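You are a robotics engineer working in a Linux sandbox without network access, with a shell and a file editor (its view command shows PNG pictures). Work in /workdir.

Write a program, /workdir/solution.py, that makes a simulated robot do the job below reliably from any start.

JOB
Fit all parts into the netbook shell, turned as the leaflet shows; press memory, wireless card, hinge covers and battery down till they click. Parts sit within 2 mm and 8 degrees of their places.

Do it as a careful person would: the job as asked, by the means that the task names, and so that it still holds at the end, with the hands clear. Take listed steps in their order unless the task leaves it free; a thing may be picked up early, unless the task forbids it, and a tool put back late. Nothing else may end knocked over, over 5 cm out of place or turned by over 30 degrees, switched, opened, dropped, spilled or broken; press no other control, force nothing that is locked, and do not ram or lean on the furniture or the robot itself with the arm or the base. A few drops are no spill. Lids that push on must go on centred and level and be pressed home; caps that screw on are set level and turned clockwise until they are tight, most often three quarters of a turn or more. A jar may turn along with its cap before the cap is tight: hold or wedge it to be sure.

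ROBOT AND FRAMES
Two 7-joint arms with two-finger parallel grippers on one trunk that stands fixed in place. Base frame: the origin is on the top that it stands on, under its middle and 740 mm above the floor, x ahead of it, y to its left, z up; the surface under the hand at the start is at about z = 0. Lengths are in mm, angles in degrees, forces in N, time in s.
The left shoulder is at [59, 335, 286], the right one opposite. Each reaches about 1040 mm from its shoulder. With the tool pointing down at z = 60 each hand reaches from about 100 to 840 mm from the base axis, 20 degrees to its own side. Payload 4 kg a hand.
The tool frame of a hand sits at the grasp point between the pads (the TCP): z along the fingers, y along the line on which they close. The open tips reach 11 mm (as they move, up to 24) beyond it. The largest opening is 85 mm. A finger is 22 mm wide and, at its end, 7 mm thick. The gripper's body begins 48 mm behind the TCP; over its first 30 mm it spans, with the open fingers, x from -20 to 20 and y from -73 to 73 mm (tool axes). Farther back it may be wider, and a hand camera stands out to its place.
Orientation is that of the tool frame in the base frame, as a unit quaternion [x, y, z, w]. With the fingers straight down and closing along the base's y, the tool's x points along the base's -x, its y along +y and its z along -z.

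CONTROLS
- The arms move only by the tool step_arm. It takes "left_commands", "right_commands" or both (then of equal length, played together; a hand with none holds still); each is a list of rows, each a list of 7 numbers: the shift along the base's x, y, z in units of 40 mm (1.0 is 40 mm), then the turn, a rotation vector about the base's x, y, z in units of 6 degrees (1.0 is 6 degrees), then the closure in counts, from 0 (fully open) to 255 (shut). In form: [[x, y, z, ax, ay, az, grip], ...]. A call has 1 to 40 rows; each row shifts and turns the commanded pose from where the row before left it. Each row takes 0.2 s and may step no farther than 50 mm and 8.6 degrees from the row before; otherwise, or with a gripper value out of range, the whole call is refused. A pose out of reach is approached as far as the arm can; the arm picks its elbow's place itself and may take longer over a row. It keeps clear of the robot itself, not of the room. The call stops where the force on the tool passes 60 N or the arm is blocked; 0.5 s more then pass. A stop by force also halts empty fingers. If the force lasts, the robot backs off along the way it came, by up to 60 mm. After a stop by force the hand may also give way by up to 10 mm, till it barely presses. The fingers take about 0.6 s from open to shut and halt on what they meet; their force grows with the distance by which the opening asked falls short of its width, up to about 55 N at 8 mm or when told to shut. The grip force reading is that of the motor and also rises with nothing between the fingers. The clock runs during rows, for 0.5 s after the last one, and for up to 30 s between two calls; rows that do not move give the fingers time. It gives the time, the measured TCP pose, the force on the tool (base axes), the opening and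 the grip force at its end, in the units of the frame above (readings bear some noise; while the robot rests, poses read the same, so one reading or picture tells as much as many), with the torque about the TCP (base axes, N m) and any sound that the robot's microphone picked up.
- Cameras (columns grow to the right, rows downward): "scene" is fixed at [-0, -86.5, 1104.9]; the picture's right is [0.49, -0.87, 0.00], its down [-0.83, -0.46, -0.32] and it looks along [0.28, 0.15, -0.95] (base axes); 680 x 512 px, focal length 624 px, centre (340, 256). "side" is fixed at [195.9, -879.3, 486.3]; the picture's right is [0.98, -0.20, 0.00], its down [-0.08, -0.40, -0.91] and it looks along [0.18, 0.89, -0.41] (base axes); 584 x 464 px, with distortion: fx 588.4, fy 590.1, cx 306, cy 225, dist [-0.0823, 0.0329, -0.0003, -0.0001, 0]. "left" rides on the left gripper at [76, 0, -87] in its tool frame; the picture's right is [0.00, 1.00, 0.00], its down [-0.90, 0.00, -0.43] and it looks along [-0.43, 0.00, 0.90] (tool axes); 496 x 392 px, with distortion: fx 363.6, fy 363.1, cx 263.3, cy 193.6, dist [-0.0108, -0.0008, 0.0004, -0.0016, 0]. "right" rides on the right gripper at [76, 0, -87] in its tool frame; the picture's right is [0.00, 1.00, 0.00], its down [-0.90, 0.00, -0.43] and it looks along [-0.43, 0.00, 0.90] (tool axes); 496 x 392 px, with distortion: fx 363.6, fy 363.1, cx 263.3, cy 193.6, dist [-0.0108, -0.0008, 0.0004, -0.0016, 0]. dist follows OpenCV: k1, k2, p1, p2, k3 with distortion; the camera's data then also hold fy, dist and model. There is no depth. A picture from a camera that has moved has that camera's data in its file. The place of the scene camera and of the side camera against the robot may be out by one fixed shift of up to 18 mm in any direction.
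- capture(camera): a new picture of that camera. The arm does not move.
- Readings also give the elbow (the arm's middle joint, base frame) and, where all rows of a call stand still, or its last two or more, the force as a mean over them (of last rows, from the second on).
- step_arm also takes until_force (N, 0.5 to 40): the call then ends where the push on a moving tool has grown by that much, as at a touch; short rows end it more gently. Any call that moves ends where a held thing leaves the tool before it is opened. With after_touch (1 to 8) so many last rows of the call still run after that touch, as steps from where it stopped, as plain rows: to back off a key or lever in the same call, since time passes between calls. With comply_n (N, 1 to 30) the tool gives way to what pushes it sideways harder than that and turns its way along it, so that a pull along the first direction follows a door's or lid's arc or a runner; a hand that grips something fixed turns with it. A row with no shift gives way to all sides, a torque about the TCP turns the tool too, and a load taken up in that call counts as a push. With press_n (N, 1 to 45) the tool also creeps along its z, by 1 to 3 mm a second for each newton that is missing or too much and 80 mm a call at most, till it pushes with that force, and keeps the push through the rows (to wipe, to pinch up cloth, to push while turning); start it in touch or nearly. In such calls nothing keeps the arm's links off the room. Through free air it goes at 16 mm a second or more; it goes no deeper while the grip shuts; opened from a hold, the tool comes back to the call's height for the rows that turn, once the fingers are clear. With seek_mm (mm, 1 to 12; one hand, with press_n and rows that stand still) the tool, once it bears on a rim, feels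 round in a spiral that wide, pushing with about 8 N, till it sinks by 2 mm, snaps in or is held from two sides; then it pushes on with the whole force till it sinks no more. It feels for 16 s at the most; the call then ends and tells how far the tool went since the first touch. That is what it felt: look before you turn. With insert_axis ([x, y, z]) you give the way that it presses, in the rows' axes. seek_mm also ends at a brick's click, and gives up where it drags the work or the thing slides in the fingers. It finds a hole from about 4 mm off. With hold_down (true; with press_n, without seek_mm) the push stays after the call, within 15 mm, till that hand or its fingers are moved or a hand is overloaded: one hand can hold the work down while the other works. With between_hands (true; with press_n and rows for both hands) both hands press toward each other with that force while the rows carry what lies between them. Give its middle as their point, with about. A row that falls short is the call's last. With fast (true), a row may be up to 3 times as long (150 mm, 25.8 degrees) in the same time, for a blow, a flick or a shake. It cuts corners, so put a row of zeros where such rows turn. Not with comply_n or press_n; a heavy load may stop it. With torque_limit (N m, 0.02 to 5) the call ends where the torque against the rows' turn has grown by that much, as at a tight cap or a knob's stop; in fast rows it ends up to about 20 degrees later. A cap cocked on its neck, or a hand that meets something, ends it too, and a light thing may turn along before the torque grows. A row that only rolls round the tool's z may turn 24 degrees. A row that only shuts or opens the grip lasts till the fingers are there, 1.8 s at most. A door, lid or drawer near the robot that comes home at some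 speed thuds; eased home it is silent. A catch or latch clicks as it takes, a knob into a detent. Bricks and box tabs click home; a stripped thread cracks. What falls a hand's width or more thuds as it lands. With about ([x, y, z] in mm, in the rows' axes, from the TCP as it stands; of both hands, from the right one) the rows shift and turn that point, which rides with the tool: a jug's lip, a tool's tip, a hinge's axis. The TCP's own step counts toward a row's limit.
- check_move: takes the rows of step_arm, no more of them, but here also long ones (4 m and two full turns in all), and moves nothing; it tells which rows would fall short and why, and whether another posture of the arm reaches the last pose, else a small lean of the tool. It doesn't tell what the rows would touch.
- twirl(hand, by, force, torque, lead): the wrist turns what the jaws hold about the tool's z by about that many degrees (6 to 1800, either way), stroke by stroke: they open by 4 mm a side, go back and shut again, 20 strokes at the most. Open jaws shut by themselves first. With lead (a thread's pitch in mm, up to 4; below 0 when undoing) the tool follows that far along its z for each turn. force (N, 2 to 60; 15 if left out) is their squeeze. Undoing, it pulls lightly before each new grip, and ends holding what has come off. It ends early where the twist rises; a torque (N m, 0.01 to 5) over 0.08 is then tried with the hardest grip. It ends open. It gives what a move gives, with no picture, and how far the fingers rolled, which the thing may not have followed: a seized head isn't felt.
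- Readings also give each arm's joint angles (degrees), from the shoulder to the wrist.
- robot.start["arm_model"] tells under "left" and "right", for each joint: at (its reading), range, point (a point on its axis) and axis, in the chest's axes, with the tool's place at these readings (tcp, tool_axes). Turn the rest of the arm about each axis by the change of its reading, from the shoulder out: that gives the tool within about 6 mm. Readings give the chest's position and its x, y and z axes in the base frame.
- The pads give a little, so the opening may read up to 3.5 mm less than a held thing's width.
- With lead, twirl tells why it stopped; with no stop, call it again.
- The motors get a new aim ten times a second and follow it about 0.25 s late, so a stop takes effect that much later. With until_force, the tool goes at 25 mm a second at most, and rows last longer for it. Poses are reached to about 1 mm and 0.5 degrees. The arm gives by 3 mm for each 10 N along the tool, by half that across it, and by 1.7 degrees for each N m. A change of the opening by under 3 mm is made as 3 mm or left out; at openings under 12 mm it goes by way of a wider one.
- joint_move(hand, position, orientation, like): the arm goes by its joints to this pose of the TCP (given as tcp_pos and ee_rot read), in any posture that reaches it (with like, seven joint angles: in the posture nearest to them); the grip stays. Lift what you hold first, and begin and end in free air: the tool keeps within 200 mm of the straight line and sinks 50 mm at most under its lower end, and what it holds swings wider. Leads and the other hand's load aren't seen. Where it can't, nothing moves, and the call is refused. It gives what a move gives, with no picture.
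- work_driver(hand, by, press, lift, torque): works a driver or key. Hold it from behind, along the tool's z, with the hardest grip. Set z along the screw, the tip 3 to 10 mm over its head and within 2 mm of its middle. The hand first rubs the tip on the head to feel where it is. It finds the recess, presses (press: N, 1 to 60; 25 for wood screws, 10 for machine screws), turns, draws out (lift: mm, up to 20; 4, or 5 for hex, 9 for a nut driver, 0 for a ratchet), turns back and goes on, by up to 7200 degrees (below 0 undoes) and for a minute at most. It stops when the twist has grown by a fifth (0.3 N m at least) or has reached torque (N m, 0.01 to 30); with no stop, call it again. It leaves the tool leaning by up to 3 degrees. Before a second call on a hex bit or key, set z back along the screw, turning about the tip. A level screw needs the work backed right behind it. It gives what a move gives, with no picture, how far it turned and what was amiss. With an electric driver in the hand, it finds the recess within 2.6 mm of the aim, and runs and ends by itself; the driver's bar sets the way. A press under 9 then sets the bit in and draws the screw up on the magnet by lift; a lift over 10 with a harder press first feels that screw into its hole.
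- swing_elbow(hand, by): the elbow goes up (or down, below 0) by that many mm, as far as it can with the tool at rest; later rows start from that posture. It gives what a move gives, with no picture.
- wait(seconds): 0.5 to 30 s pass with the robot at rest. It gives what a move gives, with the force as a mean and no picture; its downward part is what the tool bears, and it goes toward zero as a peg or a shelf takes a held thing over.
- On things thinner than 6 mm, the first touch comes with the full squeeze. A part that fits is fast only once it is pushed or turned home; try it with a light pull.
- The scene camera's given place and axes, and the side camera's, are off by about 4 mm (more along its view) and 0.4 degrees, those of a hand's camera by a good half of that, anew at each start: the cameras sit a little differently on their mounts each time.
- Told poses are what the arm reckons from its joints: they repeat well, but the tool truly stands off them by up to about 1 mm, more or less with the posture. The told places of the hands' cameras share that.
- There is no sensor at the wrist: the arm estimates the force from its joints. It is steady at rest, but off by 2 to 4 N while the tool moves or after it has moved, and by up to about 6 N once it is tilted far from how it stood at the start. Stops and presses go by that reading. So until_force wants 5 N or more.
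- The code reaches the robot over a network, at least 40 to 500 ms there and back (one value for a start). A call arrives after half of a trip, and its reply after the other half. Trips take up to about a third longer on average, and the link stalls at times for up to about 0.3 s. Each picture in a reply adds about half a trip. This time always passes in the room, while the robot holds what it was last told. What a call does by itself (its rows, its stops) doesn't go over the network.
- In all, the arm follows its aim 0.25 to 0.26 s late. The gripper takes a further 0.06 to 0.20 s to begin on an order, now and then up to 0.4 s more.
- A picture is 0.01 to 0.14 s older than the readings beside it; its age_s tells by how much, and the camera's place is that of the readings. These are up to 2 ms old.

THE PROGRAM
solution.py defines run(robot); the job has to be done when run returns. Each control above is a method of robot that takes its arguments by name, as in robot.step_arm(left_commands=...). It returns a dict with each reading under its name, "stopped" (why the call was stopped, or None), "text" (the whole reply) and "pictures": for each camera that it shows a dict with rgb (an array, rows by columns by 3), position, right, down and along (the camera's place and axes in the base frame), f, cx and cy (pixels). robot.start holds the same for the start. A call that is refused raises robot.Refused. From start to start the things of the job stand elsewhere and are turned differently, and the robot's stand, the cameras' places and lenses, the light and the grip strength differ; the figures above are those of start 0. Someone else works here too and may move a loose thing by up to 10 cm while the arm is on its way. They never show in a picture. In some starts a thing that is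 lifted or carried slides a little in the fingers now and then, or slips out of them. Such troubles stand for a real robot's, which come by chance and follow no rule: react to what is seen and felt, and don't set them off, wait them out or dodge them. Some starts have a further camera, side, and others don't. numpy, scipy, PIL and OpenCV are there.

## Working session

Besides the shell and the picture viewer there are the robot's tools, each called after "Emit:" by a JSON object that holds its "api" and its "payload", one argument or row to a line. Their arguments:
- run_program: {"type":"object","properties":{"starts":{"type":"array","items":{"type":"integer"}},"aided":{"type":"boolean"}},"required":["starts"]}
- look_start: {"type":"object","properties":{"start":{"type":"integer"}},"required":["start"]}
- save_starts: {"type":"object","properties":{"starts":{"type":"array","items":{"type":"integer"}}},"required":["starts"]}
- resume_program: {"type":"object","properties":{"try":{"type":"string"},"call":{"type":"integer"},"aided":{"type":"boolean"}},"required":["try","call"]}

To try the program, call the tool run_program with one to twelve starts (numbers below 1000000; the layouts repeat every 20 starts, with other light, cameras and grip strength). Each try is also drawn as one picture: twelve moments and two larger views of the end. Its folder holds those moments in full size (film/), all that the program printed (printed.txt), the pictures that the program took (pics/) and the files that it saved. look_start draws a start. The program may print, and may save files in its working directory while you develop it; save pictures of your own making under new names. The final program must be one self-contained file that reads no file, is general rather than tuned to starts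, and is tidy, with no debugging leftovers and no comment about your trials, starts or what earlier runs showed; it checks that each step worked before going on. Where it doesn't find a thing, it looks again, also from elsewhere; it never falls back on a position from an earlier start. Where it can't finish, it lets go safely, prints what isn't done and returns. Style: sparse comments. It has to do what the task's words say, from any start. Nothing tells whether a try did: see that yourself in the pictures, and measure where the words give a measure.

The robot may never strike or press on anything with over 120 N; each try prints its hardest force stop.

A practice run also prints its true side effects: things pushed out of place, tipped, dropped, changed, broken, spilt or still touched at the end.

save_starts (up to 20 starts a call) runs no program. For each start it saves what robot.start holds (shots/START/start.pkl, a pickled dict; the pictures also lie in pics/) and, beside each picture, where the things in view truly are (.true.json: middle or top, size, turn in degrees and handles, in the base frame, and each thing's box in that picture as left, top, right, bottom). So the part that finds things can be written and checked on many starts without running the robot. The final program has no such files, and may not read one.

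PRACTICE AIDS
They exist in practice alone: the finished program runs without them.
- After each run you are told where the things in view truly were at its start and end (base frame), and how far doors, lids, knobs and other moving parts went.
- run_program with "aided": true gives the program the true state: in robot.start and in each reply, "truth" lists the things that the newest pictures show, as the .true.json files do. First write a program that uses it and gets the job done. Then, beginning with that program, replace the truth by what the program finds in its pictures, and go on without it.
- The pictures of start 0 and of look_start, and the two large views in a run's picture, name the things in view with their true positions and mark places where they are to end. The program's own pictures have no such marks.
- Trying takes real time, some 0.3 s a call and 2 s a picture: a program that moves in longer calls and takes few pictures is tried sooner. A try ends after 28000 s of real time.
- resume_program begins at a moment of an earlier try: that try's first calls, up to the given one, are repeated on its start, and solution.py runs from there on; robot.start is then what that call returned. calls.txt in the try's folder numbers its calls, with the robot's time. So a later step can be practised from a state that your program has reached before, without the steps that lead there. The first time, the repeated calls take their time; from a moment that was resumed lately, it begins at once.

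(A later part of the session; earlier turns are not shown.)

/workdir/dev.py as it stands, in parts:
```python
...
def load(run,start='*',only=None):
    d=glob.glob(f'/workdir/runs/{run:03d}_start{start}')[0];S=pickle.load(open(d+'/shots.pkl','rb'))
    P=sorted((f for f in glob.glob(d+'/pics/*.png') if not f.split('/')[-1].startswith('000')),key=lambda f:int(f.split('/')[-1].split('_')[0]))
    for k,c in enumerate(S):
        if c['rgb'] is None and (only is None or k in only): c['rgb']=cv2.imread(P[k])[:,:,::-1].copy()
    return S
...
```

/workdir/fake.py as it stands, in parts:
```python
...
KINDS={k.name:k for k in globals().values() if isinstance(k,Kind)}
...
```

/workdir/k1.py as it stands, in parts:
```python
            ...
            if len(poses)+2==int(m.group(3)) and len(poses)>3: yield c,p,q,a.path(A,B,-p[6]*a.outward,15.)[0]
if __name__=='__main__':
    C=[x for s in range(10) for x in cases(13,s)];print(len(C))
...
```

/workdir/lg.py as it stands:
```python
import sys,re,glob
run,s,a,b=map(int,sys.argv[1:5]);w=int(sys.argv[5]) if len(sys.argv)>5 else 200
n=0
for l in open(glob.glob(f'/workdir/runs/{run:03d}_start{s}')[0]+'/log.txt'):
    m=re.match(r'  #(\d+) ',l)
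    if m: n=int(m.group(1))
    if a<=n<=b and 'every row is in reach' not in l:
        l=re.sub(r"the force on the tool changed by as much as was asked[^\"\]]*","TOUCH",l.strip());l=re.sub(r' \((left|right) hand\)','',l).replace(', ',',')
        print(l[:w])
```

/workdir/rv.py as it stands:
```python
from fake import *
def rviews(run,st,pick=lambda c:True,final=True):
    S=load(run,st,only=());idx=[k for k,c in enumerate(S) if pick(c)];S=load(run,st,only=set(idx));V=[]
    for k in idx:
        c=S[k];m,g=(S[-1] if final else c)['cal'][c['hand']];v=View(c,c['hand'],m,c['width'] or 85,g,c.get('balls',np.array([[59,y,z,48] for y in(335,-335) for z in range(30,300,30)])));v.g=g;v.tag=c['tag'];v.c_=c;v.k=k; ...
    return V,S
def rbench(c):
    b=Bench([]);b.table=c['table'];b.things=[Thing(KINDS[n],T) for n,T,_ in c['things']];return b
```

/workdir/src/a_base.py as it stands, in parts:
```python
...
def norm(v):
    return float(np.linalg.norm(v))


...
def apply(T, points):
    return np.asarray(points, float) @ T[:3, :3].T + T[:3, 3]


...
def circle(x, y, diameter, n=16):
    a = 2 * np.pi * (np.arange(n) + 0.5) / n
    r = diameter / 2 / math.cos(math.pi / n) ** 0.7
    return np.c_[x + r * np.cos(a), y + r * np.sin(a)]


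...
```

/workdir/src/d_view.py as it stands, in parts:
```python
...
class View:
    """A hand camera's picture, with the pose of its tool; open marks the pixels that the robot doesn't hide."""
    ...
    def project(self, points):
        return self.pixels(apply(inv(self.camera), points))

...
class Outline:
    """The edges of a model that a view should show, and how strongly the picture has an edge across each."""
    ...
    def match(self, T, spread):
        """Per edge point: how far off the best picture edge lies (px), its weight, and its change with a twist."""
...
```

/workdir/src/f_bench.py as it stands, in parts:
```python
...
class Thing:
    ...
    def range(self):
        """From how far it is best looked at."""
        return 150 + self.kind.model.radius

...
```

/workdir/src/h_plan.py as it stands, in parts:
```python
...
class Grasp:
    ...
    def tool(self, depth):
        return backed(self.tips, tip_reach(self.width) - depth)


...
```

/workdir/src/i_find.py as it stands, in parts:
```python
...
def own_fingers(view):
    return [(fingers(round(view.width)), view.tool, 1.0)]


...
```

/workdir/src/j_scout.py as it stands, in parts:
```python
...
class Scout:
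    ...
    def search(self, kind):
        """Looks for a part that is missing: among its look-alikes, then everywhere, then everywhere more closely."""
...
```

```bash
cd /workdir && python lg.py 14 6 325 402 190 | cut -c1-190
```

```text
#325 t474 step r 5 g199 [332.4,-355.3,38.1] F [0.6,-0.6,0.9] w 18.9 0.1 q [-4,33,-3,128,11,30,10]
#326 t475 step r 4 g199 [332.2,-355.2,34.0] F [-0.6,0.0,0.8] w 18.9 0.1 q [-4,34,-3,128,11,29,10] {'until_force': 8}
#327 t476 step r 2 g199 [332.3,-355.2,34.0] F [-0.5,-0.1,0.8] w 18.9 0.0 q [-4,34,-3,128,11,29,10] {'until_force': 8}
at grasp [ 0.17 -0.22  0.54  0.04 -0.08 -0.17]
#328 t477 step r 1 g247 [332.6,-355.2,35.3] F [-0.5,-1.2,4.0] w 6.9 46.9 q [-4,34,-3,128,11,29,10]
#329 t478 step r 1 g247 [332.7,-355.2,35.3] F [-0.3,-1.2,4.1] w 6.9 46.5 q [-4,34,-3,128,11,29,10]
#330 t480 step r 6 g247 [332.1,-355.2,72.8] F [0.4,-0.7,0.3] w 6.9 46.6 q [-5,28,-5,127,10,37,12]
#332 t484 step r 13 g247 [339.3,-109.8,73.2] F [0.0,-0.8,-0.4] w 6.9 46.7 q [30,35,-21,114,28,45,20]
#333 pic 81 right carry
in hand s0.35 n24 [-0.09 -0.02 -0.04  0.01 -0.03  0.03]
free s0.43 n24 [-0.77  0.66 -1.13 -1.02 -1.05  0.03]
slid s0.45 n24 [-2.69  2.62 -3.45 -0.9  -0.92  0.04]
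shell s0.70 n500 [0.11 0.04 0.35 0.02 0.09 0.04]
#334 t486 step r 5 g247 [340.9,-106.1,52.9] F [-0.6,0.2,1.0] w 6.9 46.3 q [32,38,-20,113,30,44,17]
#335 pic 82 right hover
in hand s0.46 n24 [ 0.   -0.01  0.02  0.01 -0.01  0.01]
free s0.46 n24 [ 0.35 -0.37  0.39 -0.17 -0.19  0.01]
shell s0.69 n500 [ 0.02 -0.27  0.    0.01  0.   -0.03]
off [ 0.64  0.38 -0.17] [0.65 0.38 0.18]
#336 t489 step r 5 g247 [340.4,-106.7,53.0] F [-0.7,-1.1,1.7] w 6.9 46.1 q [32,38,-20,114,30,44,17]
#337 pic 83 right hover
in hand s0.45 n24 [ 0.01 -0.06  0.01  0.01 -0.02  0.03]
free s0.47 n24 [ 0.61 -0.62  0.55 -0.7  -0.71  0.01]
shell s0.70 n500 [ 0.08 -0.2  -0.09 -0.02 -0.01  0.01]
off [ 0.17 -0.2  -0.3 ] [0.18 0.21 0.3 ]
#338 t491 step r 7 g247 [340.4,-106.4,48.0] F [-0.7,0.8,2.0] w 6.9 46.2 q [32,39,-20,114,30,44,17] {'until_force': 9} ["stopped in row 5: TOUCH"]
#339 t492 step r 5 g247 [340.7,-106.5,48.0] F [-0.3,-0.2,1.9] w 6.9 46.7 q [32,39,-20,114,30,44,17] {'until_force': 9} ["stopped in row 3: TOUCH"]
down 6.216607994198348 [ 0.48 -0.01  6.22] [-0.3 -0.2  1.9]
#340 t494 step r 4 g247 [340.8,-106.5,57.3] F [0.2,-0.5,-1.3] w 6.9 46.8 q [32,37,-20,113,30,45,18]
#341 t495 step r 3 g247 [339.4,-106.7,53.5] F [0.5,-0.9,1.2] w 6.9 46.5 q [32,38,-20,114,30,44,17]
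#342 pic 84 right hover
in hand s0.42 n24 [-0.04 -0.01  0.01  0.01 -0.01  0.03]
free s0.42 n24 [ 0.39 -0.41  0.4  -0.32 -0.33  0.02]
shell s0.71 n500 [ 0.06  0.38  0.05  0.01 -0.    0.  ]
off [-0.88 -0.23  0.29] [0.9  0.24 0.3 ]
#343 t497 step r 5 g247 [340.4,-106.4,52.9] F [0.5,-1.1,0.5] w 6.9 46.9 q [32,38,-20,113,30,45,16]
#344 pic 85 right hover
in hand s0.42 n24 [ 0.01 -0.06  0.01  0.   -0.01  0.03]
free s0.47 n24 [ 0.88 -0.89  0.76 -0.91 -0.92  0.01]
shell s0.68 n500 [-0.23  0.1   0.25  0.01 -0.    0.  ]
off [ 0.14 -0.15 -0.16] [0.19 0.21 0.21]
#345 t499 step r 7 g247 [340.0,-106.3,47.7] F [-0.8,-0.1,1.3] w 6.9 46.3 q [33,39,-19,114,31,44,16] {'until_force': 9} ["stopped in row 5: TOUCH"]
#346 t501 step r 5 g247 [340.2,-106.4,47.7] F [0.7,-0.5,1.3] w 6.9 46.9 q [33,39,-19,114,31,44,16] {'until_force': 9} ["stopped in row 3: TOUCH"]
down 6.050625569535832 [-0.16 -0.    6.05] [ 0.7 -0.5  1.3]
#347 t507 step r 3 g247 [341.2,-101.5,37.9] F [0.1,-0.4,1.8] w 6.9 46.4 q [33,40,-19,113,31,43,16] {'press_n': 9,'seek_mm': 2.5,'insert_axis': [0,0,-1]} ['the right tool went since the first
sought -3.7493744304641723 [ 0.84  4.9  -3.75] [ 0.1 -0.4  1.8]
#348 t508 step r 1 g247 [341.3,-101.6,37.9] F [0.3,-0.5,1.1] w 6.9 46.3 q [33,40,-19,113,31,43,16]
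#349 t509 step r 1 g212 [341.3,-101.5,37.9] F [0.4,-0.5,1.1] w 14.0 0.2 q [33,40,-19,113,31,43,16]
#350 t510 step r 1 g212 [341.3,-101.5,37.9] F [0.3,-0.5,1.1] w 14.0 0.0 q [33,40,-19,113,31,43,16]
#351 t512 step r 7 g212 [341.1,-98.4,69.4] F [-1.0,-0.6,-1.5] w 14.0 0.1 q [32,37,-21,111,28,48,18]
#353 t515 step r 5 g1 [338.8,-121.8,72.0] F [0.1,-0.3,0.6] w 85.1 0.1 q [20,30,-23,123,24,31,19]
#354 pic 86 right check drive buffer
#356 t519 step r 12 g1 [334.9,-111.3,71.7] F [-0.1,0.6,-0.5] w 85.1 0.0 q [31,32,-27,124,49,39,44]
#357 pic 87 right check drive buffer
shell s0.71 n1000 [-0.02  0.   -0.18 -0.06  0.12 -0.02]
SITS NOT drive buffer s0.19 n126 [-0.96 -0.21  0.99 -1.36 -0.29 -0.01]
#359 t522 step r 9 g1 [341.7,-126.6,75.7] F [-1.2,-1.1,0.8] w 85.1 0.2 q [14,31,-29,123,27,33,37]
#360 pic 88 right check drive buffer
#362 t526 step r 15 g1 [333.5,-117.3,76.2] F [-1.3,-0.3,0.0] w 85.1 0.1 q [37,27,-1,124,0,29,-38]
#363 pic 89 right check drive buffer
shell s0.69 n2000 [-0.04 -0.04  0.02  0.02 -0.03 -0.02]
SITS NOT drive buffer s0.19 n237 [-1.36 -0.03  0.24 -1.71 -1.36 -0.25]
#365 t528 step r 2 g1 [333.8,-118.3,74.9] F [0.0,-0.6,0.3] w 85.1 0.0 q [37,27,-1,124,0,29,-38]
#366 pic 90 right inspect drive buffer
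#368 t532 step r 12 g1 [345.5,-125.4,75.3] F [0.6,1.0,0.0] w 85.1 0.1 q [24,29,2,123,-28,33,-59]
#369 pic 91 right inspect drive buffer
#371 t538 step r 23 g1 [341.3,-113.0,75.2] F [0.3,-0.1,-0.5] w 85.1 0.0 q [32,36,-18,111,24,49,14]
#372 pic 92 right inspect drive buffer
study drive buffer 3 ('drive buffer',array([ 341.45,-109.73,  17.52]),0,'c0.83 e0.78 q1.57')
shell s0.69 n1500 [-0.05 -0.06 -0.25  0.07 -0.16  0.03]
PLAN drive buffer ('right',288,np.float64(2.4),11,4.0,0.0,'seat',array([ 3.46,-2.  ,28.5 ]),0,0)
#374 t542 step r 5 g199 [341.9,-105.4,69.6] F [-1.2,-0.3,0.4] w 19.1 0.0 q [21,32,-23,121,24,32,26]
#376 pic 93 right pregrasp
touch up drive buffer s0.77 n225 [-0.09  0.06  0.15  0.01  0.01  0.69]
touch up drive buffer s0.84 n55 [-0.22  0.18 -0.09 -0.    0.01  0.08]
#377 t544 step r 5 g199 [340.9,-106.6,42.4] F [-0.7,-0.3,1.3] w 19.1 0.1 q [23,35,-21,122,26,27,24]
#378 t546 step r 4 g199 [341.0,-106.4,39.7] F [0.2,-0.1,1.3] w 19.1 0.0 q [23,36,-21,122,27,27,24] {'until_force': 8}
at grasp [ 0.22 -0.48 -0.    0.33  0.17 -0.01]
#379 t548 step r 1 g247 [341.0,-106.4,39.7] F [0.2,0.0,1.3] w 6.9 45.5 q [23,36,-21,122,27,27,24]
#380 t549 step r 1 g247 [341.0,-106.4,39.8] F [0.2,0.1,1.5] w 6.9 45.7 q [23,36,-21,122,27,27,24]
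#381 t550 step r 6 g247 [340.7,-106.6,72.1] F [0.1,-0.2,-1.2] w 6.9 45.8 q [20,32,-25,121,23,32,27]
#383 t552 step r 2 g247 [340.4,-114.0,72.6] F [-0.3,0.5,-0.1] w 6.9 45.6 q [19,31,-25,122,24,32,28]
#384 pic 94 right carry
in hand s0.35 n24 [-0.1  -0.05 -0.01  0.01 -0.02  0.04]
free s0.38 n24 [ 0.   -0.02 -0.61 -1.42 -2.48  0.01]
slid s0.41 n24 [-3.35  1.88 -4.78 -0.18 -0.32  0.04]
shell s0.69 n500 [ 0.14 -0.04  0.22 -0.04  0.1  -0.01]
#385 t554 step r 5 g247 [339.8,-115.6,50.4] F [0.7,0.1,0.1] w 6.9 45.4 q [21,34,-22,123,27,28,26]
#386 pic 95 right hover
in hand s0.34 n24 [-0.59  0.24 -0.    0.02 -0.01  0.03]
free s0.37 n24 [-1.13  0.58 -0.96 -0.27 -0.51  0.03]
slid s0.42 n21 [-3.67  2.05 -4.53 -0.08 -0.15  0.04]
shell s0.67 n500 [ 0.26  0.25  0.08  0.   -0.02  0.02]
off [-0.51 -1.07 -0.77] [0.53 1.11 0.79]
#387 t556 step r 5 g247 [340.9,-114.8,51.4] F [-0.8,-0.6,0.7] w 6.9 45.6 q [21,34,-22,123,26,28,27]
#388 pic 96 right hover
in hand s0.35 n24 [-0.61  0.23  0.01  0.02 -0.01  0.04]
free s0.37 n24 [-1.11  0.54 -0.89 -0.26 -0.5   0.03]
slid s0.41 n24 [-3.46  1.95 -4.55 -0.61 -1.06  0.03]
shell s0.66 n500 [-0.22 -0.29 -0.12 -0.    0.02 -0.02]
off [0.69 0.1  0.07] [0.7  0.12 0.09]
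#389 t559 step r 5 g247 [340.5,-115.1,51.8] F [-0.4,0.3,0.2] w 6.9 46.1 q [21,34,-22,123,26,28,27]
#390 pic 97 right hover
in hand s0.35 n24 [-0.59  0.24 -0.    0.02 -0.01  0.04]
free s0.38 n24 [-1.2   0.6  -0.97 -0.13 -0.26  0.03]
slid s0.41 n24 [-3.49  1.98 -4.48 -0.49 -0.86  0.02]
shell s0.66 n500 [ 0.22  0.06 -0.01 -0.01 -0.01  0.03]
off [ 0.08 -0.    0.44] [0.11 0.04 0.46]
#391 t561 step r 8 g247 [340.5,-114.9,46.4] F [0.9,-0.8,-0.4] w 9.9 43.8 q [21,34,-22,123,27,27,26] {'until_force': 9} ["stopped in row 5: TOUCH"]
#392 t563 step r 6 g247 [340.8,-114.5,39.4] F [-0.1,0.0,1.5] w 9.9 53.4 q [22,35,-21,123,28,26,26] {'until_force': 9}
#393 t564 step r 2 g247 [341.1,-114.3,39.3] F [-0.3,0.1,3.9] w 9.9 53.7 q [22,35,-21,123,28,26,26] {'until_force': 9}
down -0.5434570887904613 [ 0.68  0.75 -0.54] [-0.3  0.1  3.9]
#394 t565 step r 1 g247 [341.1,-114.3,39.3] F [-0.2,0.0,3.9] w 9.9 53.7 q [22,35,-21,123,28,26,26]
#395 t567 step r 1 g212 [341.1,-114.4,39.3] F [-0.2,-0.6,1.6] w 14.0 0.2 q [22,35,-21,123,28,26,26]
#396 t568 step r 1 g212 [341.1,-114.4,39.3] F [-0.3,-0.7,1.4] w 14.0 0.0 q [22,35,-21,123,28,26,26]
#397 t570 step r 7 g212 [340.8,-114.4,68.4] F [-0.6,-0.8,-0.6] w 14.0 0.1 q [19,32,-24,122,25,31,28]
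#399 t572 step r 4 g1 [339.2,-125.5,74.7] F [-0.4,1.0,-1.1] w 85.1 0.2 q [19,30,-22,123,21,31,23]
#400 pic 98 right check drive buffer
#402 t575 step r 12 g1 [334.4,-114.6,75.6] F [0.8,-0.1,-1.1] w 85.1 0.0 q [31,31,-26,124,47,39,46]
```

```bash
cd /workdir && cat > ih.py <<'EOF'
import sys
from rv import *
def show(run,st,ks,crop=300,name=None,zoom=1.6):
    S=load(run,st,only=set(ks));out=[]
    for k in ks:
        c=S[k];m,g=c['cal'][c['hand']];v=View(c,c['hand'],m,c['width'] or 85,g)
        if c['hold']: kind=KINDS[c['hold'][0][0]];T=v.tool@c['hold'][0][1]
        else:
            kind=KINDS[name];ts=[T for n,T,_ in c['things'] if n==name];T=min(ts,key=lambda T:norm(v.project(T[:3,3])-v.c))
        im=cv2.resize(np.clip(v.rgb*g*1.3,0,255).astype(np.uint8)[:,:,::-1],None,fx=6,fy=6,interpolation=cv2.INTER_CUBIC)
        o=Outline(v,kind.model,T,3,own_fingers(v),most=3000)
        for uv in o.uv: cv2.circle(im,tuple(((uv+.5)*6-.5).round().astype(int)),2,(0,255,0),-1)
        p=v.project(apply(T,kind.model.corners));cc=(p.min(0)+p.max(0))/2*6;r=(p.max(0)-p.min(0)).max()*3*zoom;f=crop/2/r
        im=cv2.warpAffine(im,np.array([[f,0,crop/2-f*cc[0]],[0,f,crop/2-f*cc[1]]]),(crop,crop),flags=cv2.INTER_AREA)
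        im=cv2.rotate(im,cv2.ROTATE_180);cv2.putText(im,f'{st}/{k} {c["tag"][:8]}',(3,14),0,.5,(0,255,255),1);out.append(im)
    return out
def sheet(ims,n=4,f='v/ih.png'):
    ims=ims+[ims[0]*0]*(-len(ims)%n);cv2.imwrite(f,np.vstack([np.hstack(ims[i:i+n]) for i in range(0,len(ims),n)]))
if __name__=='__main__':
    sheet(show(int(sys.argv[1]),int(sys.argv[2]),[int(k) for k in sys.argv[4:]],name=sys.argv[3]))
EOF
python ih.py 14 6 "drive buffer" 80 81 83 86 87 93 94 97
```

```text
(no output)
```

View /workdir/v/ih.png

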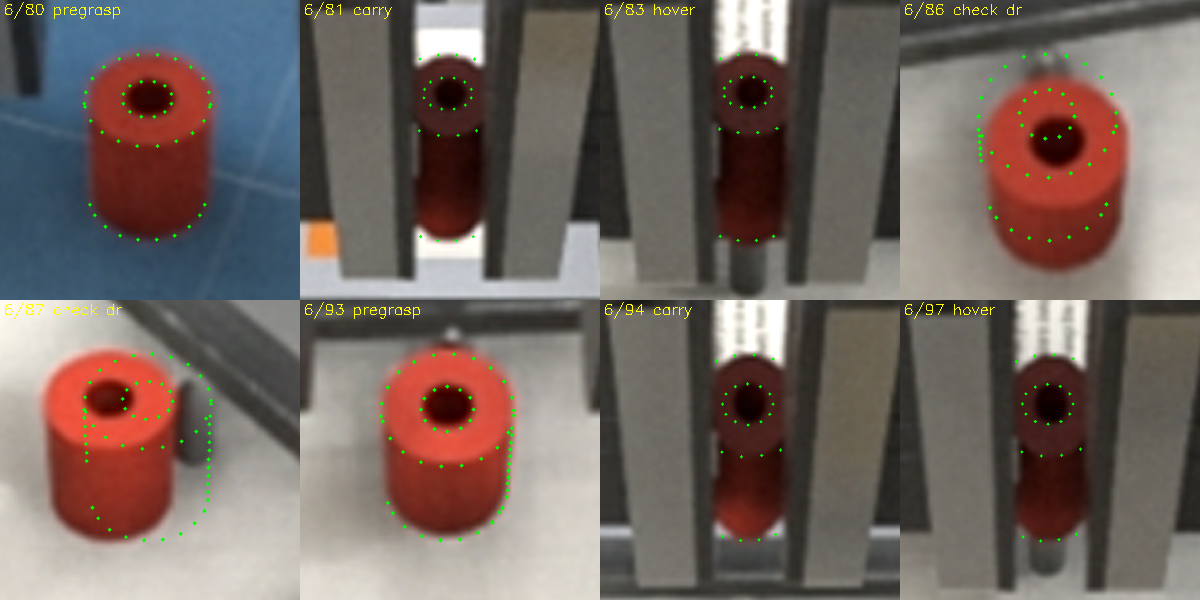

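```bash
cd /workdir && python lg.py 14 4 494 560 150 | grep -v "^#.* step\|^shell\|^base" | cut -c1-150; python lg.py 14 4 494 560 150 | grep "pic" | awk '{printf $3" "}'
```

```text
#499 pic 122 right carry
in hand s0.70 n57 [-0.65  0.44  0.   -0.02 -0.02  0.  ]
free s0.71 n56 [-1.14  0.97 -0.97  1.64  1.67 -0.01]
#501 pic 123 right hover
in hand s0.55 n56 [-0.63  0.48  0.    0.02  0.01  0.  ]
free s0.64 n52 [-1.08  0.93 -0.89  1.91  1.91  0.  ]
slid s0.85 n37 [-1.45  1.31 -1.55  2.48  2.51  0.01]
off [ 0.   -0.5  -2.08] [0.08 0.7  2.8 ]
#503 pic 124 right hover
in hand s0.61 n56 [ 0.04 -0.03  0.06  0.    0.02  0.  ]
free s0.61 n56 [ 0.3  -0.31  0.59 -0.38 -0.37  0.  ]
slid s0.80 n38 [-1.13  1.12 -2.15  1.48  1.49  0.01]
off [-0.99 -1.34 -2.46] [1.03 1.43 2.89]
#505 pic 125 right hover
in hand s0.54 n56 [ 0.05 -0.09  0.08 -0.    0.    0.01]
free s0.61 n56 [ 1.07 -1.04  2.16 -1.43 -1.41 -0.01]
slid s0.77 n21 [-0.3   0.39 -5.73 -8.14 -8.13 -0.05]
off [-0.18 -1.14 -6.03] [0.33 1.86 8.45]
#507 pic 126 right hover
in hand s0.34 n64 [ 0.04  0.03  0.    0.01  0.03 -0.05]
free s0.66 n56 [ 0.96 -0.91  5.17  8.24  8.24 -0.02]
slid s0.70 n60 [-0.8   0.79  3.78  0.79  0.79  0.01]
off [-0.27 -0.67  4.52] [0.28 0.72 4.76]
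#509 pic 127 right hover
in hand s0.71 n60 [ 0.02 -0.03  0.05  0.04  0.07  0.03]
free s0.71 n60 [ 0.05 -0.06  0.1   0.11  0.14  0.03]
off [-0.3  -0.51 -0.03] [0.34 0.55 0.05]
#511 pic 128 right hover
in hand s0.71 n60 [ 0.02 -0.04  0.05  0.03  0.06  0.03]
free s0.71 n60 [ 0.11 -0.12  0.19 -0.    0.03  0.03]
off [-0.13 -0.45  0.02] [0.17 0.5  0.03]
down 0.12541095379220568 [-0.15 -0.37  0.13] [-1.   2.9 -0.8]
#519 pic 129 right check coin cell
#522 pic 130 right check coin cell
SITS NOT coin cell s0.44 n121 [ 1.55 -1.61  1.25  0.22  1.63  0.57]
#525 pic 131 right check coin cell
#528 t828 swin r 0 g [373.1,37.4,91.8] F [-1.2,3.3,1.6] w 84.3 0.0 q [62,38,19,97,-16,48,4] {'hand': 'right','by': 20.716132443633626}
#529 pic 132 right check coin cell
SITS NOT coin cell s0.34 n285 [ 1.47 -1.17  3.71  0.04  4.43 -0.28]
#532 pic 133 right inspect coin cell
#535 pic 134 right inspect coin cell
#538 pic 135 right inspect coin cell
study coin cell 3 ('coin cell',array([373.53, 40.56, 21.16]),9,'c0.16 e0.69 q0.78')
PLAN coin cell ('right',192,np.float64(3.6),24,4.0,0.0,'seat',array([ 0.  , 0.  ,26.49]),9,0)
#542 pic 136 right pregrasp
touch up coin cell s0.76 n237 [-0.01 -0.03  0.01  0.04 -0.05 -0.3 ]
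touch up coin cell s0.70 n67 [-0.19  0.05  0.38  0.04 -0.05 -0.33]
at grasp [ 0.55  0.63 -0.3  -0.02 -0.21  0.35]
NOT TAKEN
#553 pic 137 right inspect coin cell
#556 pic 138 right inspect coin cell
#559 pic 139 right inspect coin cell
study coin cell 3 ('coin cell',array([371.18, 36.75, 19.  ]),0,'c0.14 e0.71 q0.79')
==== FILL wireless card
122 123 124 125 126 127 128 129 130 131 132 133 134 135 136 137 138 139 
```

```bash
cd /workdir && python ih.py 14 4 "coin cell" 121 122 123 124 125 128 129 130 131 132 136 137
```

```text
(no output)
```

View /workdir/v/ih.png

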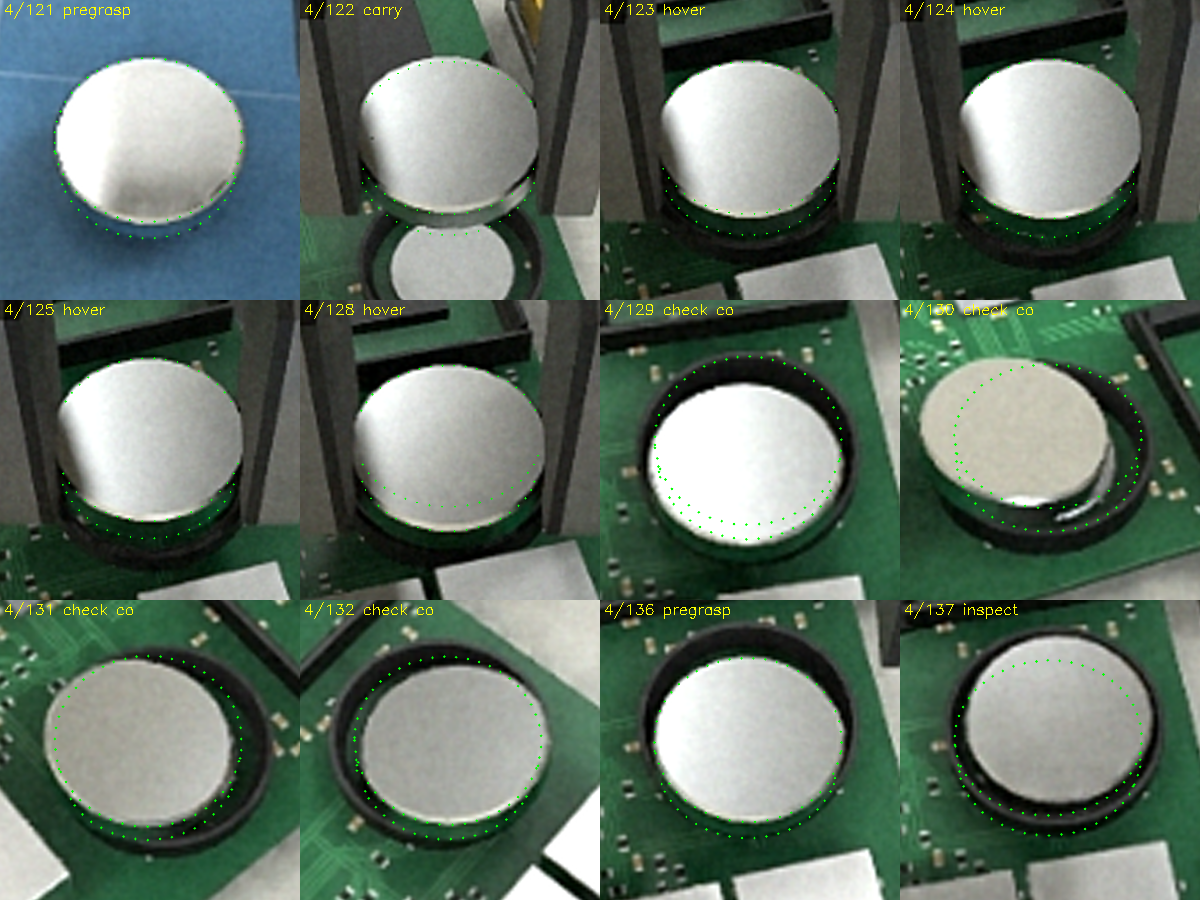

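```bash
cd /workdir && cat > sl.py <<'EOF'
import sys,re,glob,numpy as np
np.set_printoptions(precision=1,suppress=True,linewidth=200)
for f in sorted(glob.glob(f'runs/{sys.argv[1]}_start*/log.txt')):
    kind='';pic=''
    for l in open(f):
        m=re.match(r'PLAN (.*?) (\(|None)',l)
        if m: kind=m.group(1)
        m=re.search(r'#(\d+) pic (\d+) \w+ (\w+)',l)
        if m: pic=m.groups()
        m=re.match(r' *(in hand|free|slid) s([\d.]+) n(\d+) \[(.*)\]',l)
        if m:
            v=np.array([float(x) for x in m.group(4).split()])
            if m.group(1)=='in hand': a=float(m.group(2)),v
            elif m.group(1)=='free' and (float(m.group(2))>a[0]+.05 or abs(v[:3]).max()>1.2 or abs(a[1][:3]).max()>.8) and kind not in sys.argv[2:]: print(f[5:17],kind,pic,a[0],a[1],m.group(2),v)
EOF
python sl.py 014 "drive buffer" "coin cell"; python lg.py 14 2 803 858 150 | grep -v "^shell\|^base\|free\|check" | cut -c1-135 | sed 's/q \[.*\]//' | head -70
```

```text
014_start0/l speaker ('201', '45', 'carry') 0.8 [-0.   0.3 -0.  -0.  -0.  -0. ] 0.83 [-0.   1.2 -0.6  0.2  0.  -0. ]
014_start0/l charging inlet ('359', '84', 'carry') 0.66 [ 0.2  0.  -0.1 -0.  -0.1 -0. ] 0.81 [ 1.4  0.  -1.4  0.  -1.5 -0.1]
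014_start0/l wireless card ('622', '148', 'carry') 0.72 [ 0.   0.1 -0.2  0.2 -0.  -0. ] 0.69 [ 0.1 -1.7 -1.9  2.6  0.   0.1]
014_start0/l hinge cover ('880', '204', 'carry') 0.69 [-0.1 -0.   0.3 -0.  -0.1 -0. ] 0.79 [ 0.5  0.   1.1  0.  -0.3  0. ]
014_start2/l speaker ('109', '30', 'hover') 0.7 [-0.1 -0.1 -0.1  0.   0.  -0.1] 0.64 [ 1.7 -0.1  1.6  0.  -1.6 -0.1]
014_start2/l charging inlet ('304', '76', 'carry') 0.63 [-0.1 -0.2 -0.2  0.2  0.  -0.1] 0.83 [-0.   0.8 -1.1  2.2 -0.   0.1]
014_start2/l charging inlet ('310', '79', 'hover') 0.48 [ 0.1 -0.1  0.1 -0.1 -0.   0.1] 0.51 [-0.  -0.8  1.4 -0.2 -0.   0.1]
014_start2/l charging inlet ('314', '81', 'hover') 0.34 [ 0.   0.1 -0.   0.  -0.  -0.1] 0.57 [-0.  -0.3  1.3 -9.2  0.   0. ]
014_start2/l charging inlet ('316', '82', 'hover') 0.52 [ 0.  -0.1 -0.   0.  -0.  -0. ] 0.62 [-0.1  1.2 -2.8 -0.6  0.  -0. ]
014_start2/l hinge ('1287', '318', 'carry') 0.45 [-0.  -0.3 -0.1  0.1  0.1 -0.1] 0.49 [-2.  -0.3 -0.1  0.1  6.7 -0.1]
014_start2/l hinge ('1373', '336', 'carry') 0.45 [-0.5  0.3 -0.1 -0.1 -0.1  0.2] 0.56 [ 1.2  0.4 -1.7 -0.2 -7.4  0.3]
014_start4/l speaker ('107', '28', 'hover') 0.72 [-0.1 -0.  -0.3  0.   0.2 -0. ] 0.77 [-0.9 -0.  -1.2  0.   1.  -0. ]
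014_start4/l speaker ('109', '29', 'hover') 0.72 [-0.  -0.  -0.3  0.   0.2 -0. ] 0.77 [-0.9 -0.  -1.2  0.   1.  -0. ]
014_start4/l speaker ('111', '30', 'hover') 0.74 [-0.1 -0.  -0.4  0.   0.3 -0. ] 0.79 [-0.9 -0.  -1.2 -0.   1.1 -0. ]
014_start4/l speaker ('113', '31', 'hover') 0.74 [-0.1 -0.  -0.4  0.   0.3 -0. ] 0.79 [-0.9 -0.  -1.2  0.   1.  -0. ]
014_start4/l speaker ('153', '40', 'hover') 0.72 [-0.4 -0.  -0.1 -0.   0.1 -0.1] 0.75 [-1.8 -0.  -1.2 -0.1  0.9 -0.1]
014_start4/l speaker ('155', '41', 'hover') 0.71 [-0.4 -0.  -0.1 -0.1  0.  -0.1] 0.74 [-1.8 -0.  -1.1 -0.1  0.8 -0.1]
014_start4/l card reader ('218', '53', 'carry') 0.72 [-0.   0.1 -0.3 -0.2 -0.  -0.1] 0.74 [-0.  -0.8 -1.3 -1.2 -0.  -0.1]
014_start4/l card reader ('220', '54', 'hover') 0.75 [ 0.   0.3 -0.2  0.2 -0.  -0.1] 0.79 [-0.1 -0.7 -1.3 -0.8 -0.  -0. ]
014_start4/l charging inlet ('338', '83', 'hover') 0.44 [ 0.1 -0.  -0.1 -0.  -0.   0. ] 0.54 [ 1.7  0.  -1.8  0.  -1.6 -0.1]
014_start4/l wireless card ('582', '144', 'carry') 0.71 [ 0.  -0.6 -0.  -0.  -0.  -0.2] 0.75 [-0.  -1.6 -1.4 -1.  -0.  -0.1]
014_start4/l wireless card ('584', '145', 'hover') 0.74 [-0.  -0.6 -0.  -0.  -0.  -0.1] 0.77 [-0.  -1.6 -1.4 -1.1 -0.  -0.1]
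014_start4/l hinge cover ('883', '218', 'carry') 0.58 [ 0.1 -0.1  0.   0.   0.   0. ] 0.73 [-0.   2.1  2.5  0.3  0.1  0.1]
014_start4/l hinge cover ('885', '219', 'hover') 0.59 [-0.  -0.1 -0.2 -0.  -0.  -0.1] 0.79 [-0.  -1.4 -1.7  1.4 -0.  -0. ]
014_start6/l speaker ('104', '27', 'carry') 0.81 [ 0.2  0.7 -0.2 -0.   0.1 -0.1] 0.85 [ 0.2  1.4 -1.1  0.6  0.  -0.1]
014_start6/l speaker ('108', '29', 'hover') 0.68 [ 0.1  0.6 -0.1 -0.1  0.1 -0.1] 0.58 [ 0.1 -3.7  4.4 -3.6  0.   0.2]
014_start6/l speaker ('110', '30', 'hover') 0.67 [ 0.1  0.6 -0.1 -0.1  0.1 -0.1] 0.56 [-0.1 -4.8  5.7 -4.3 -0.   0.1]
014_start6/l speaker ('146', '39', 'hover') 0.71 [-0.2 -0.2 -0.1  0.1 -0.1 -0.1] 0.63 [-0.1  3.9  4.2  3.6 -0.   0.1]
014_start6/l card reader ('180', '46', 'carry') 0.7 [ 0.1  0.2 -0.3  0.6  0.   0.1] 0.78 [ 0.1  1.2 -1.5  1.7  0.   0.1]
014_start6/l charging inlet ('293', '72', 'carry') 0.59 [-0.   0.4 -0.2  0.2  0.  -0.1] 0.83 [ 0.   1.8 -2.2  1.  -0.   0. ]
014_start6/l charging inlet ('295', '73', 'hover') 0.56 [ 0.  -0.1  0.1 -0.   0.  -0.1] 0.64 [-0.  -0.8  1.1 -0.4  0.  -0. ]
014_start6/l hinge ('799', '191', 'carry') 0.45 [ 0.1  0.1 -0.1  0.   0.2  0.2] 0.50 [-1.7  0.2 -0.2  0.1  4.8  0.4]
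014_start6/l hinge cover ('892', '212', 'carry') 0.51 [ 0.   0.4  0.1 -0.  -0.  -0. ] 0.57 [ 0.1  0.1  0.1 -2.  -0.  -0. ]
#803 t1198 step r 12 g1 [295.3,-19.1,76.8] F [0.0,-2.3,-0.4] w 84.8 0.1 
#804 pic 198 right inspect drive buffer
study drive buffer 3 ('drive buffer',array([294.55,-12.93, 17.03]),0,'c0.80 e0.79 q1.58')
touch up battery s0.75 n699 [ 0.09  0.19 -0.06  0.05  0.05  0.02]
PLAN drive buffer ('right',640,np.float64(3.9),11,4.0,np.float64(0.5),'seat',array([-1.  ,-1.73,33.99]),0,0)
#806 t1205 step r 19 g199 [293.3,-11.6,75.0] F [0.9,-0.5,0.6] w 18.4 0.2 
#808 pic 199 right pregrasp
touch up drive buffer s0.77 n218 [-0.04  0.1  -0.    0.02 -0.   -0.61]
touch up drive buffer s0.85 n45 [-0.12  0.08 -0.12 -0.   -0.    0.03]
#809 t1207 step r 5 g199 [295.7,-11.6,47.6] F [0.9,-1.4,0.2] w 18.4 0.1 
#810 t1209 step r 5 g199 [294.6,-11.2,47.9] F [0.2,-1.2,0.4] w 18.4 0.1 
#811 t1210 step r 4 g199 [295.1,-12.0,44.6] F [0.2,-1.4,0.5] w 18.4 0.1  {'until_force': 8}
at grasp [-0.66  0.26  0.13  0.01  0.02 -0.  ]
#812 t1212 step r 1 g247 [295.2,-11.8,45.0] F [0.3,-1.7,0.8] w 6.8 54.4 
#813 t1213 step r 1 g247 [295.2,-11.8,45.0] F [0.4,-1.6,0.4] w 6.8 54.9 
#814 t1215 step r 6 g247 [295.2,-11.7,78.8] F [0.9,-0.2,-0.8] w 6.8 54.7 
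#816 t1217 step r 4 g247 [286.8,-93.9,79.3] F [1.1,-1.1,-0.3] w 6.8 54.7 
#817 pic 200 right carry
in hand s0.36 n24 [ 0.04 -0.03 -0.02 -0.   -0.   -0.01]
slid s0.50 n24 [  0.68   1.19  -0.78 -12.93   7.46   0.01]
#818 t1219 step r 5 g247 [290.6,-83.6,55.0] F [0.8,-1.4,-0.8] w 6.8 54.9 
#819 pic 201 right hover
in hand s0.36 n24 [ 0.06  0.16  0.05  0.   -0.01  0.02]
slid s0.42 n23 [  0.89   1.37  -0.08 -16.69   9.68  -0.08]
off [ 0.11 -0.24 -0.49] [0.14 0.27 0.52]
#820 t1222 step r 7 g247 [290.5,-83.2,53.2] F [0.1,-1.0,-0.3] w 6.8 55.0  {'until_force': 9} ["stopped in row 
#821 t1223 step r 6 g247 [290.5,-83.2,53.1] F [0.5,0.1,-1.0] w 6.8 54.7  {'until_force': 9} ["stopped in row 3
down 9.15340219114493 [-0.02  0.07  9.15] [ 0.5  0.1 -1. ]
#822 t1224 step r 4 g247 [290.4,-83.6,60.2] F [-0.1,-1.3,-1.1] w 6.8 54.4 
#823 t1226 step r 3 g247 [290.7,-83.5,55.1] F [0.3,-1.3,-1.1] w 6.8 54.7 
#824 pic 202 right hover
in hand s0.33 n24 [ 0.04  0.14  0.04  0.   -0.01  0.02]
slid s0.42 n23 [  0.75   1.17  -0.24 -18.03  10.44  -0.06]
off [-1.05 -4.46 -1.13] [1.46 6.24 3.37]
#825 t1229 step r 8 g247 [293.2,-71.0,49.0] F [-0.3,-1.3,-1.1] w 6.8 54.5 
#826 pic 203 right hover
in hand s0.25 n23 [-0.34 -0.61 -0.56 -0.    0.01 -0.01]
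slid s0.33 n23 [ 2.33  4.03 -2.55 -4.66  2.69 -0.01]
off [-1.38 -4.99 -2.11] [1.52 5.35 2.62]
#827 t1231 step r 5 g247 [295.1,-64.7,49.0] F [-0.5,-0.9,1.1] w 6.8 54.4 
#828 pic 204 right hover
in hand s0.25 n23 [-0.44 -0.74 -0.84 -0.03  0.    0.01]
slid s0.46 n23 [-0.38 -0.71 -0.86 -7.41  4.28 -0.03]
off [-0.48 -0.73 -0.62] [0.61 1.4  1.51]
#829 t1234 step r 5 g247 [295.9,-61.0,47.4] F [-0.4,0.0,2.5] w 6.8 54.2 
#830 pic 205 right hover
in hand s0.27 n10 [ 0.15  0.25  0.39  0.   -0.01  0.  ]
slid s0.70 n26 [ 3.34  5.84  2.6  -0.33  0.18  0.02]
off [-1.31 -5.47  2.61] [1.4  5.77 3.01]
#831 t1236 step r 5 g247 [298.3,-55.1,44.6] F [1.1,1.1,9.1] w 6.8 54.3 
#832 pic 206 right hover
in hand s0.14 n10 [ 0.12  0.21  0.32  0.01 -0.   -0.  ]
slid s0.42 n26 [ 0.02  0.07  2.35  5.44 -3.17  0.02]
off [0.8  0.49 5.52] [0.92 1.   6.22]
#833 t1239 step r 5 g247 [297.3,-56.3,46.4] F [-0.3,-0.4,13.7] w 6.8 54.6 
#834 pic 207 right hover
in hand s0.39 n26 [-0.02 -0.04 -0.05 -0.02  0.01 -0.  ]
slid s0.71 n26 [ 0.19  0.33  0.   -5.29  3.05 -0.  ]
off [-0.28 -0.77  2.34] [0.41 1.21 2.96]
#835 t1241 step r 5 g247 [297.8,-53.6,44.6] F [-0.7,0.1,25.6] w 6.8 54.7 
#836 pic 208 right hover
in hand s0.25 n10 [ 0.18  0.31  0.49  0.01 -0.01  0.  ]
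slid s0.40 n26 [ 1.62  2.81  1.1   6.16 -3.58  0.01]
off [-0.57 -1.13  6.23] [0.86 2.26 6.99]
#837 t1244 step r 7 g247 [297.1,-55.7,46.0] F [-2.3,-2.7,30.3] w 6.8 54.6 
#838 t1245 step r 8 g247 [296.9,-56.0,46.1] F [-1.7,-2.0,1.3] w 6.8 54.8  {'until_force': 9} ["stopped in row 3:
down 13.801441254946539 [-1.09 -2.36 13.8 ] [-1.7 -2.   1.3]
#839 t1262 step r 3 g247 [299.5,-55.2,46.3] F [-1.1,0.6,2.8] w 6.4 53.8  {'press_n': 9,'seek_mm': 2.5,'insert_a
sought 14.001441254946535 [ 1.51 -1.56 14.  ] [-1.1  0.6  2.8]
#840 t1264 step r 2 g247 [299.6,-56.3,46.2] F [-0.6,-1.3,0.4] w 6.4 54.8 
```

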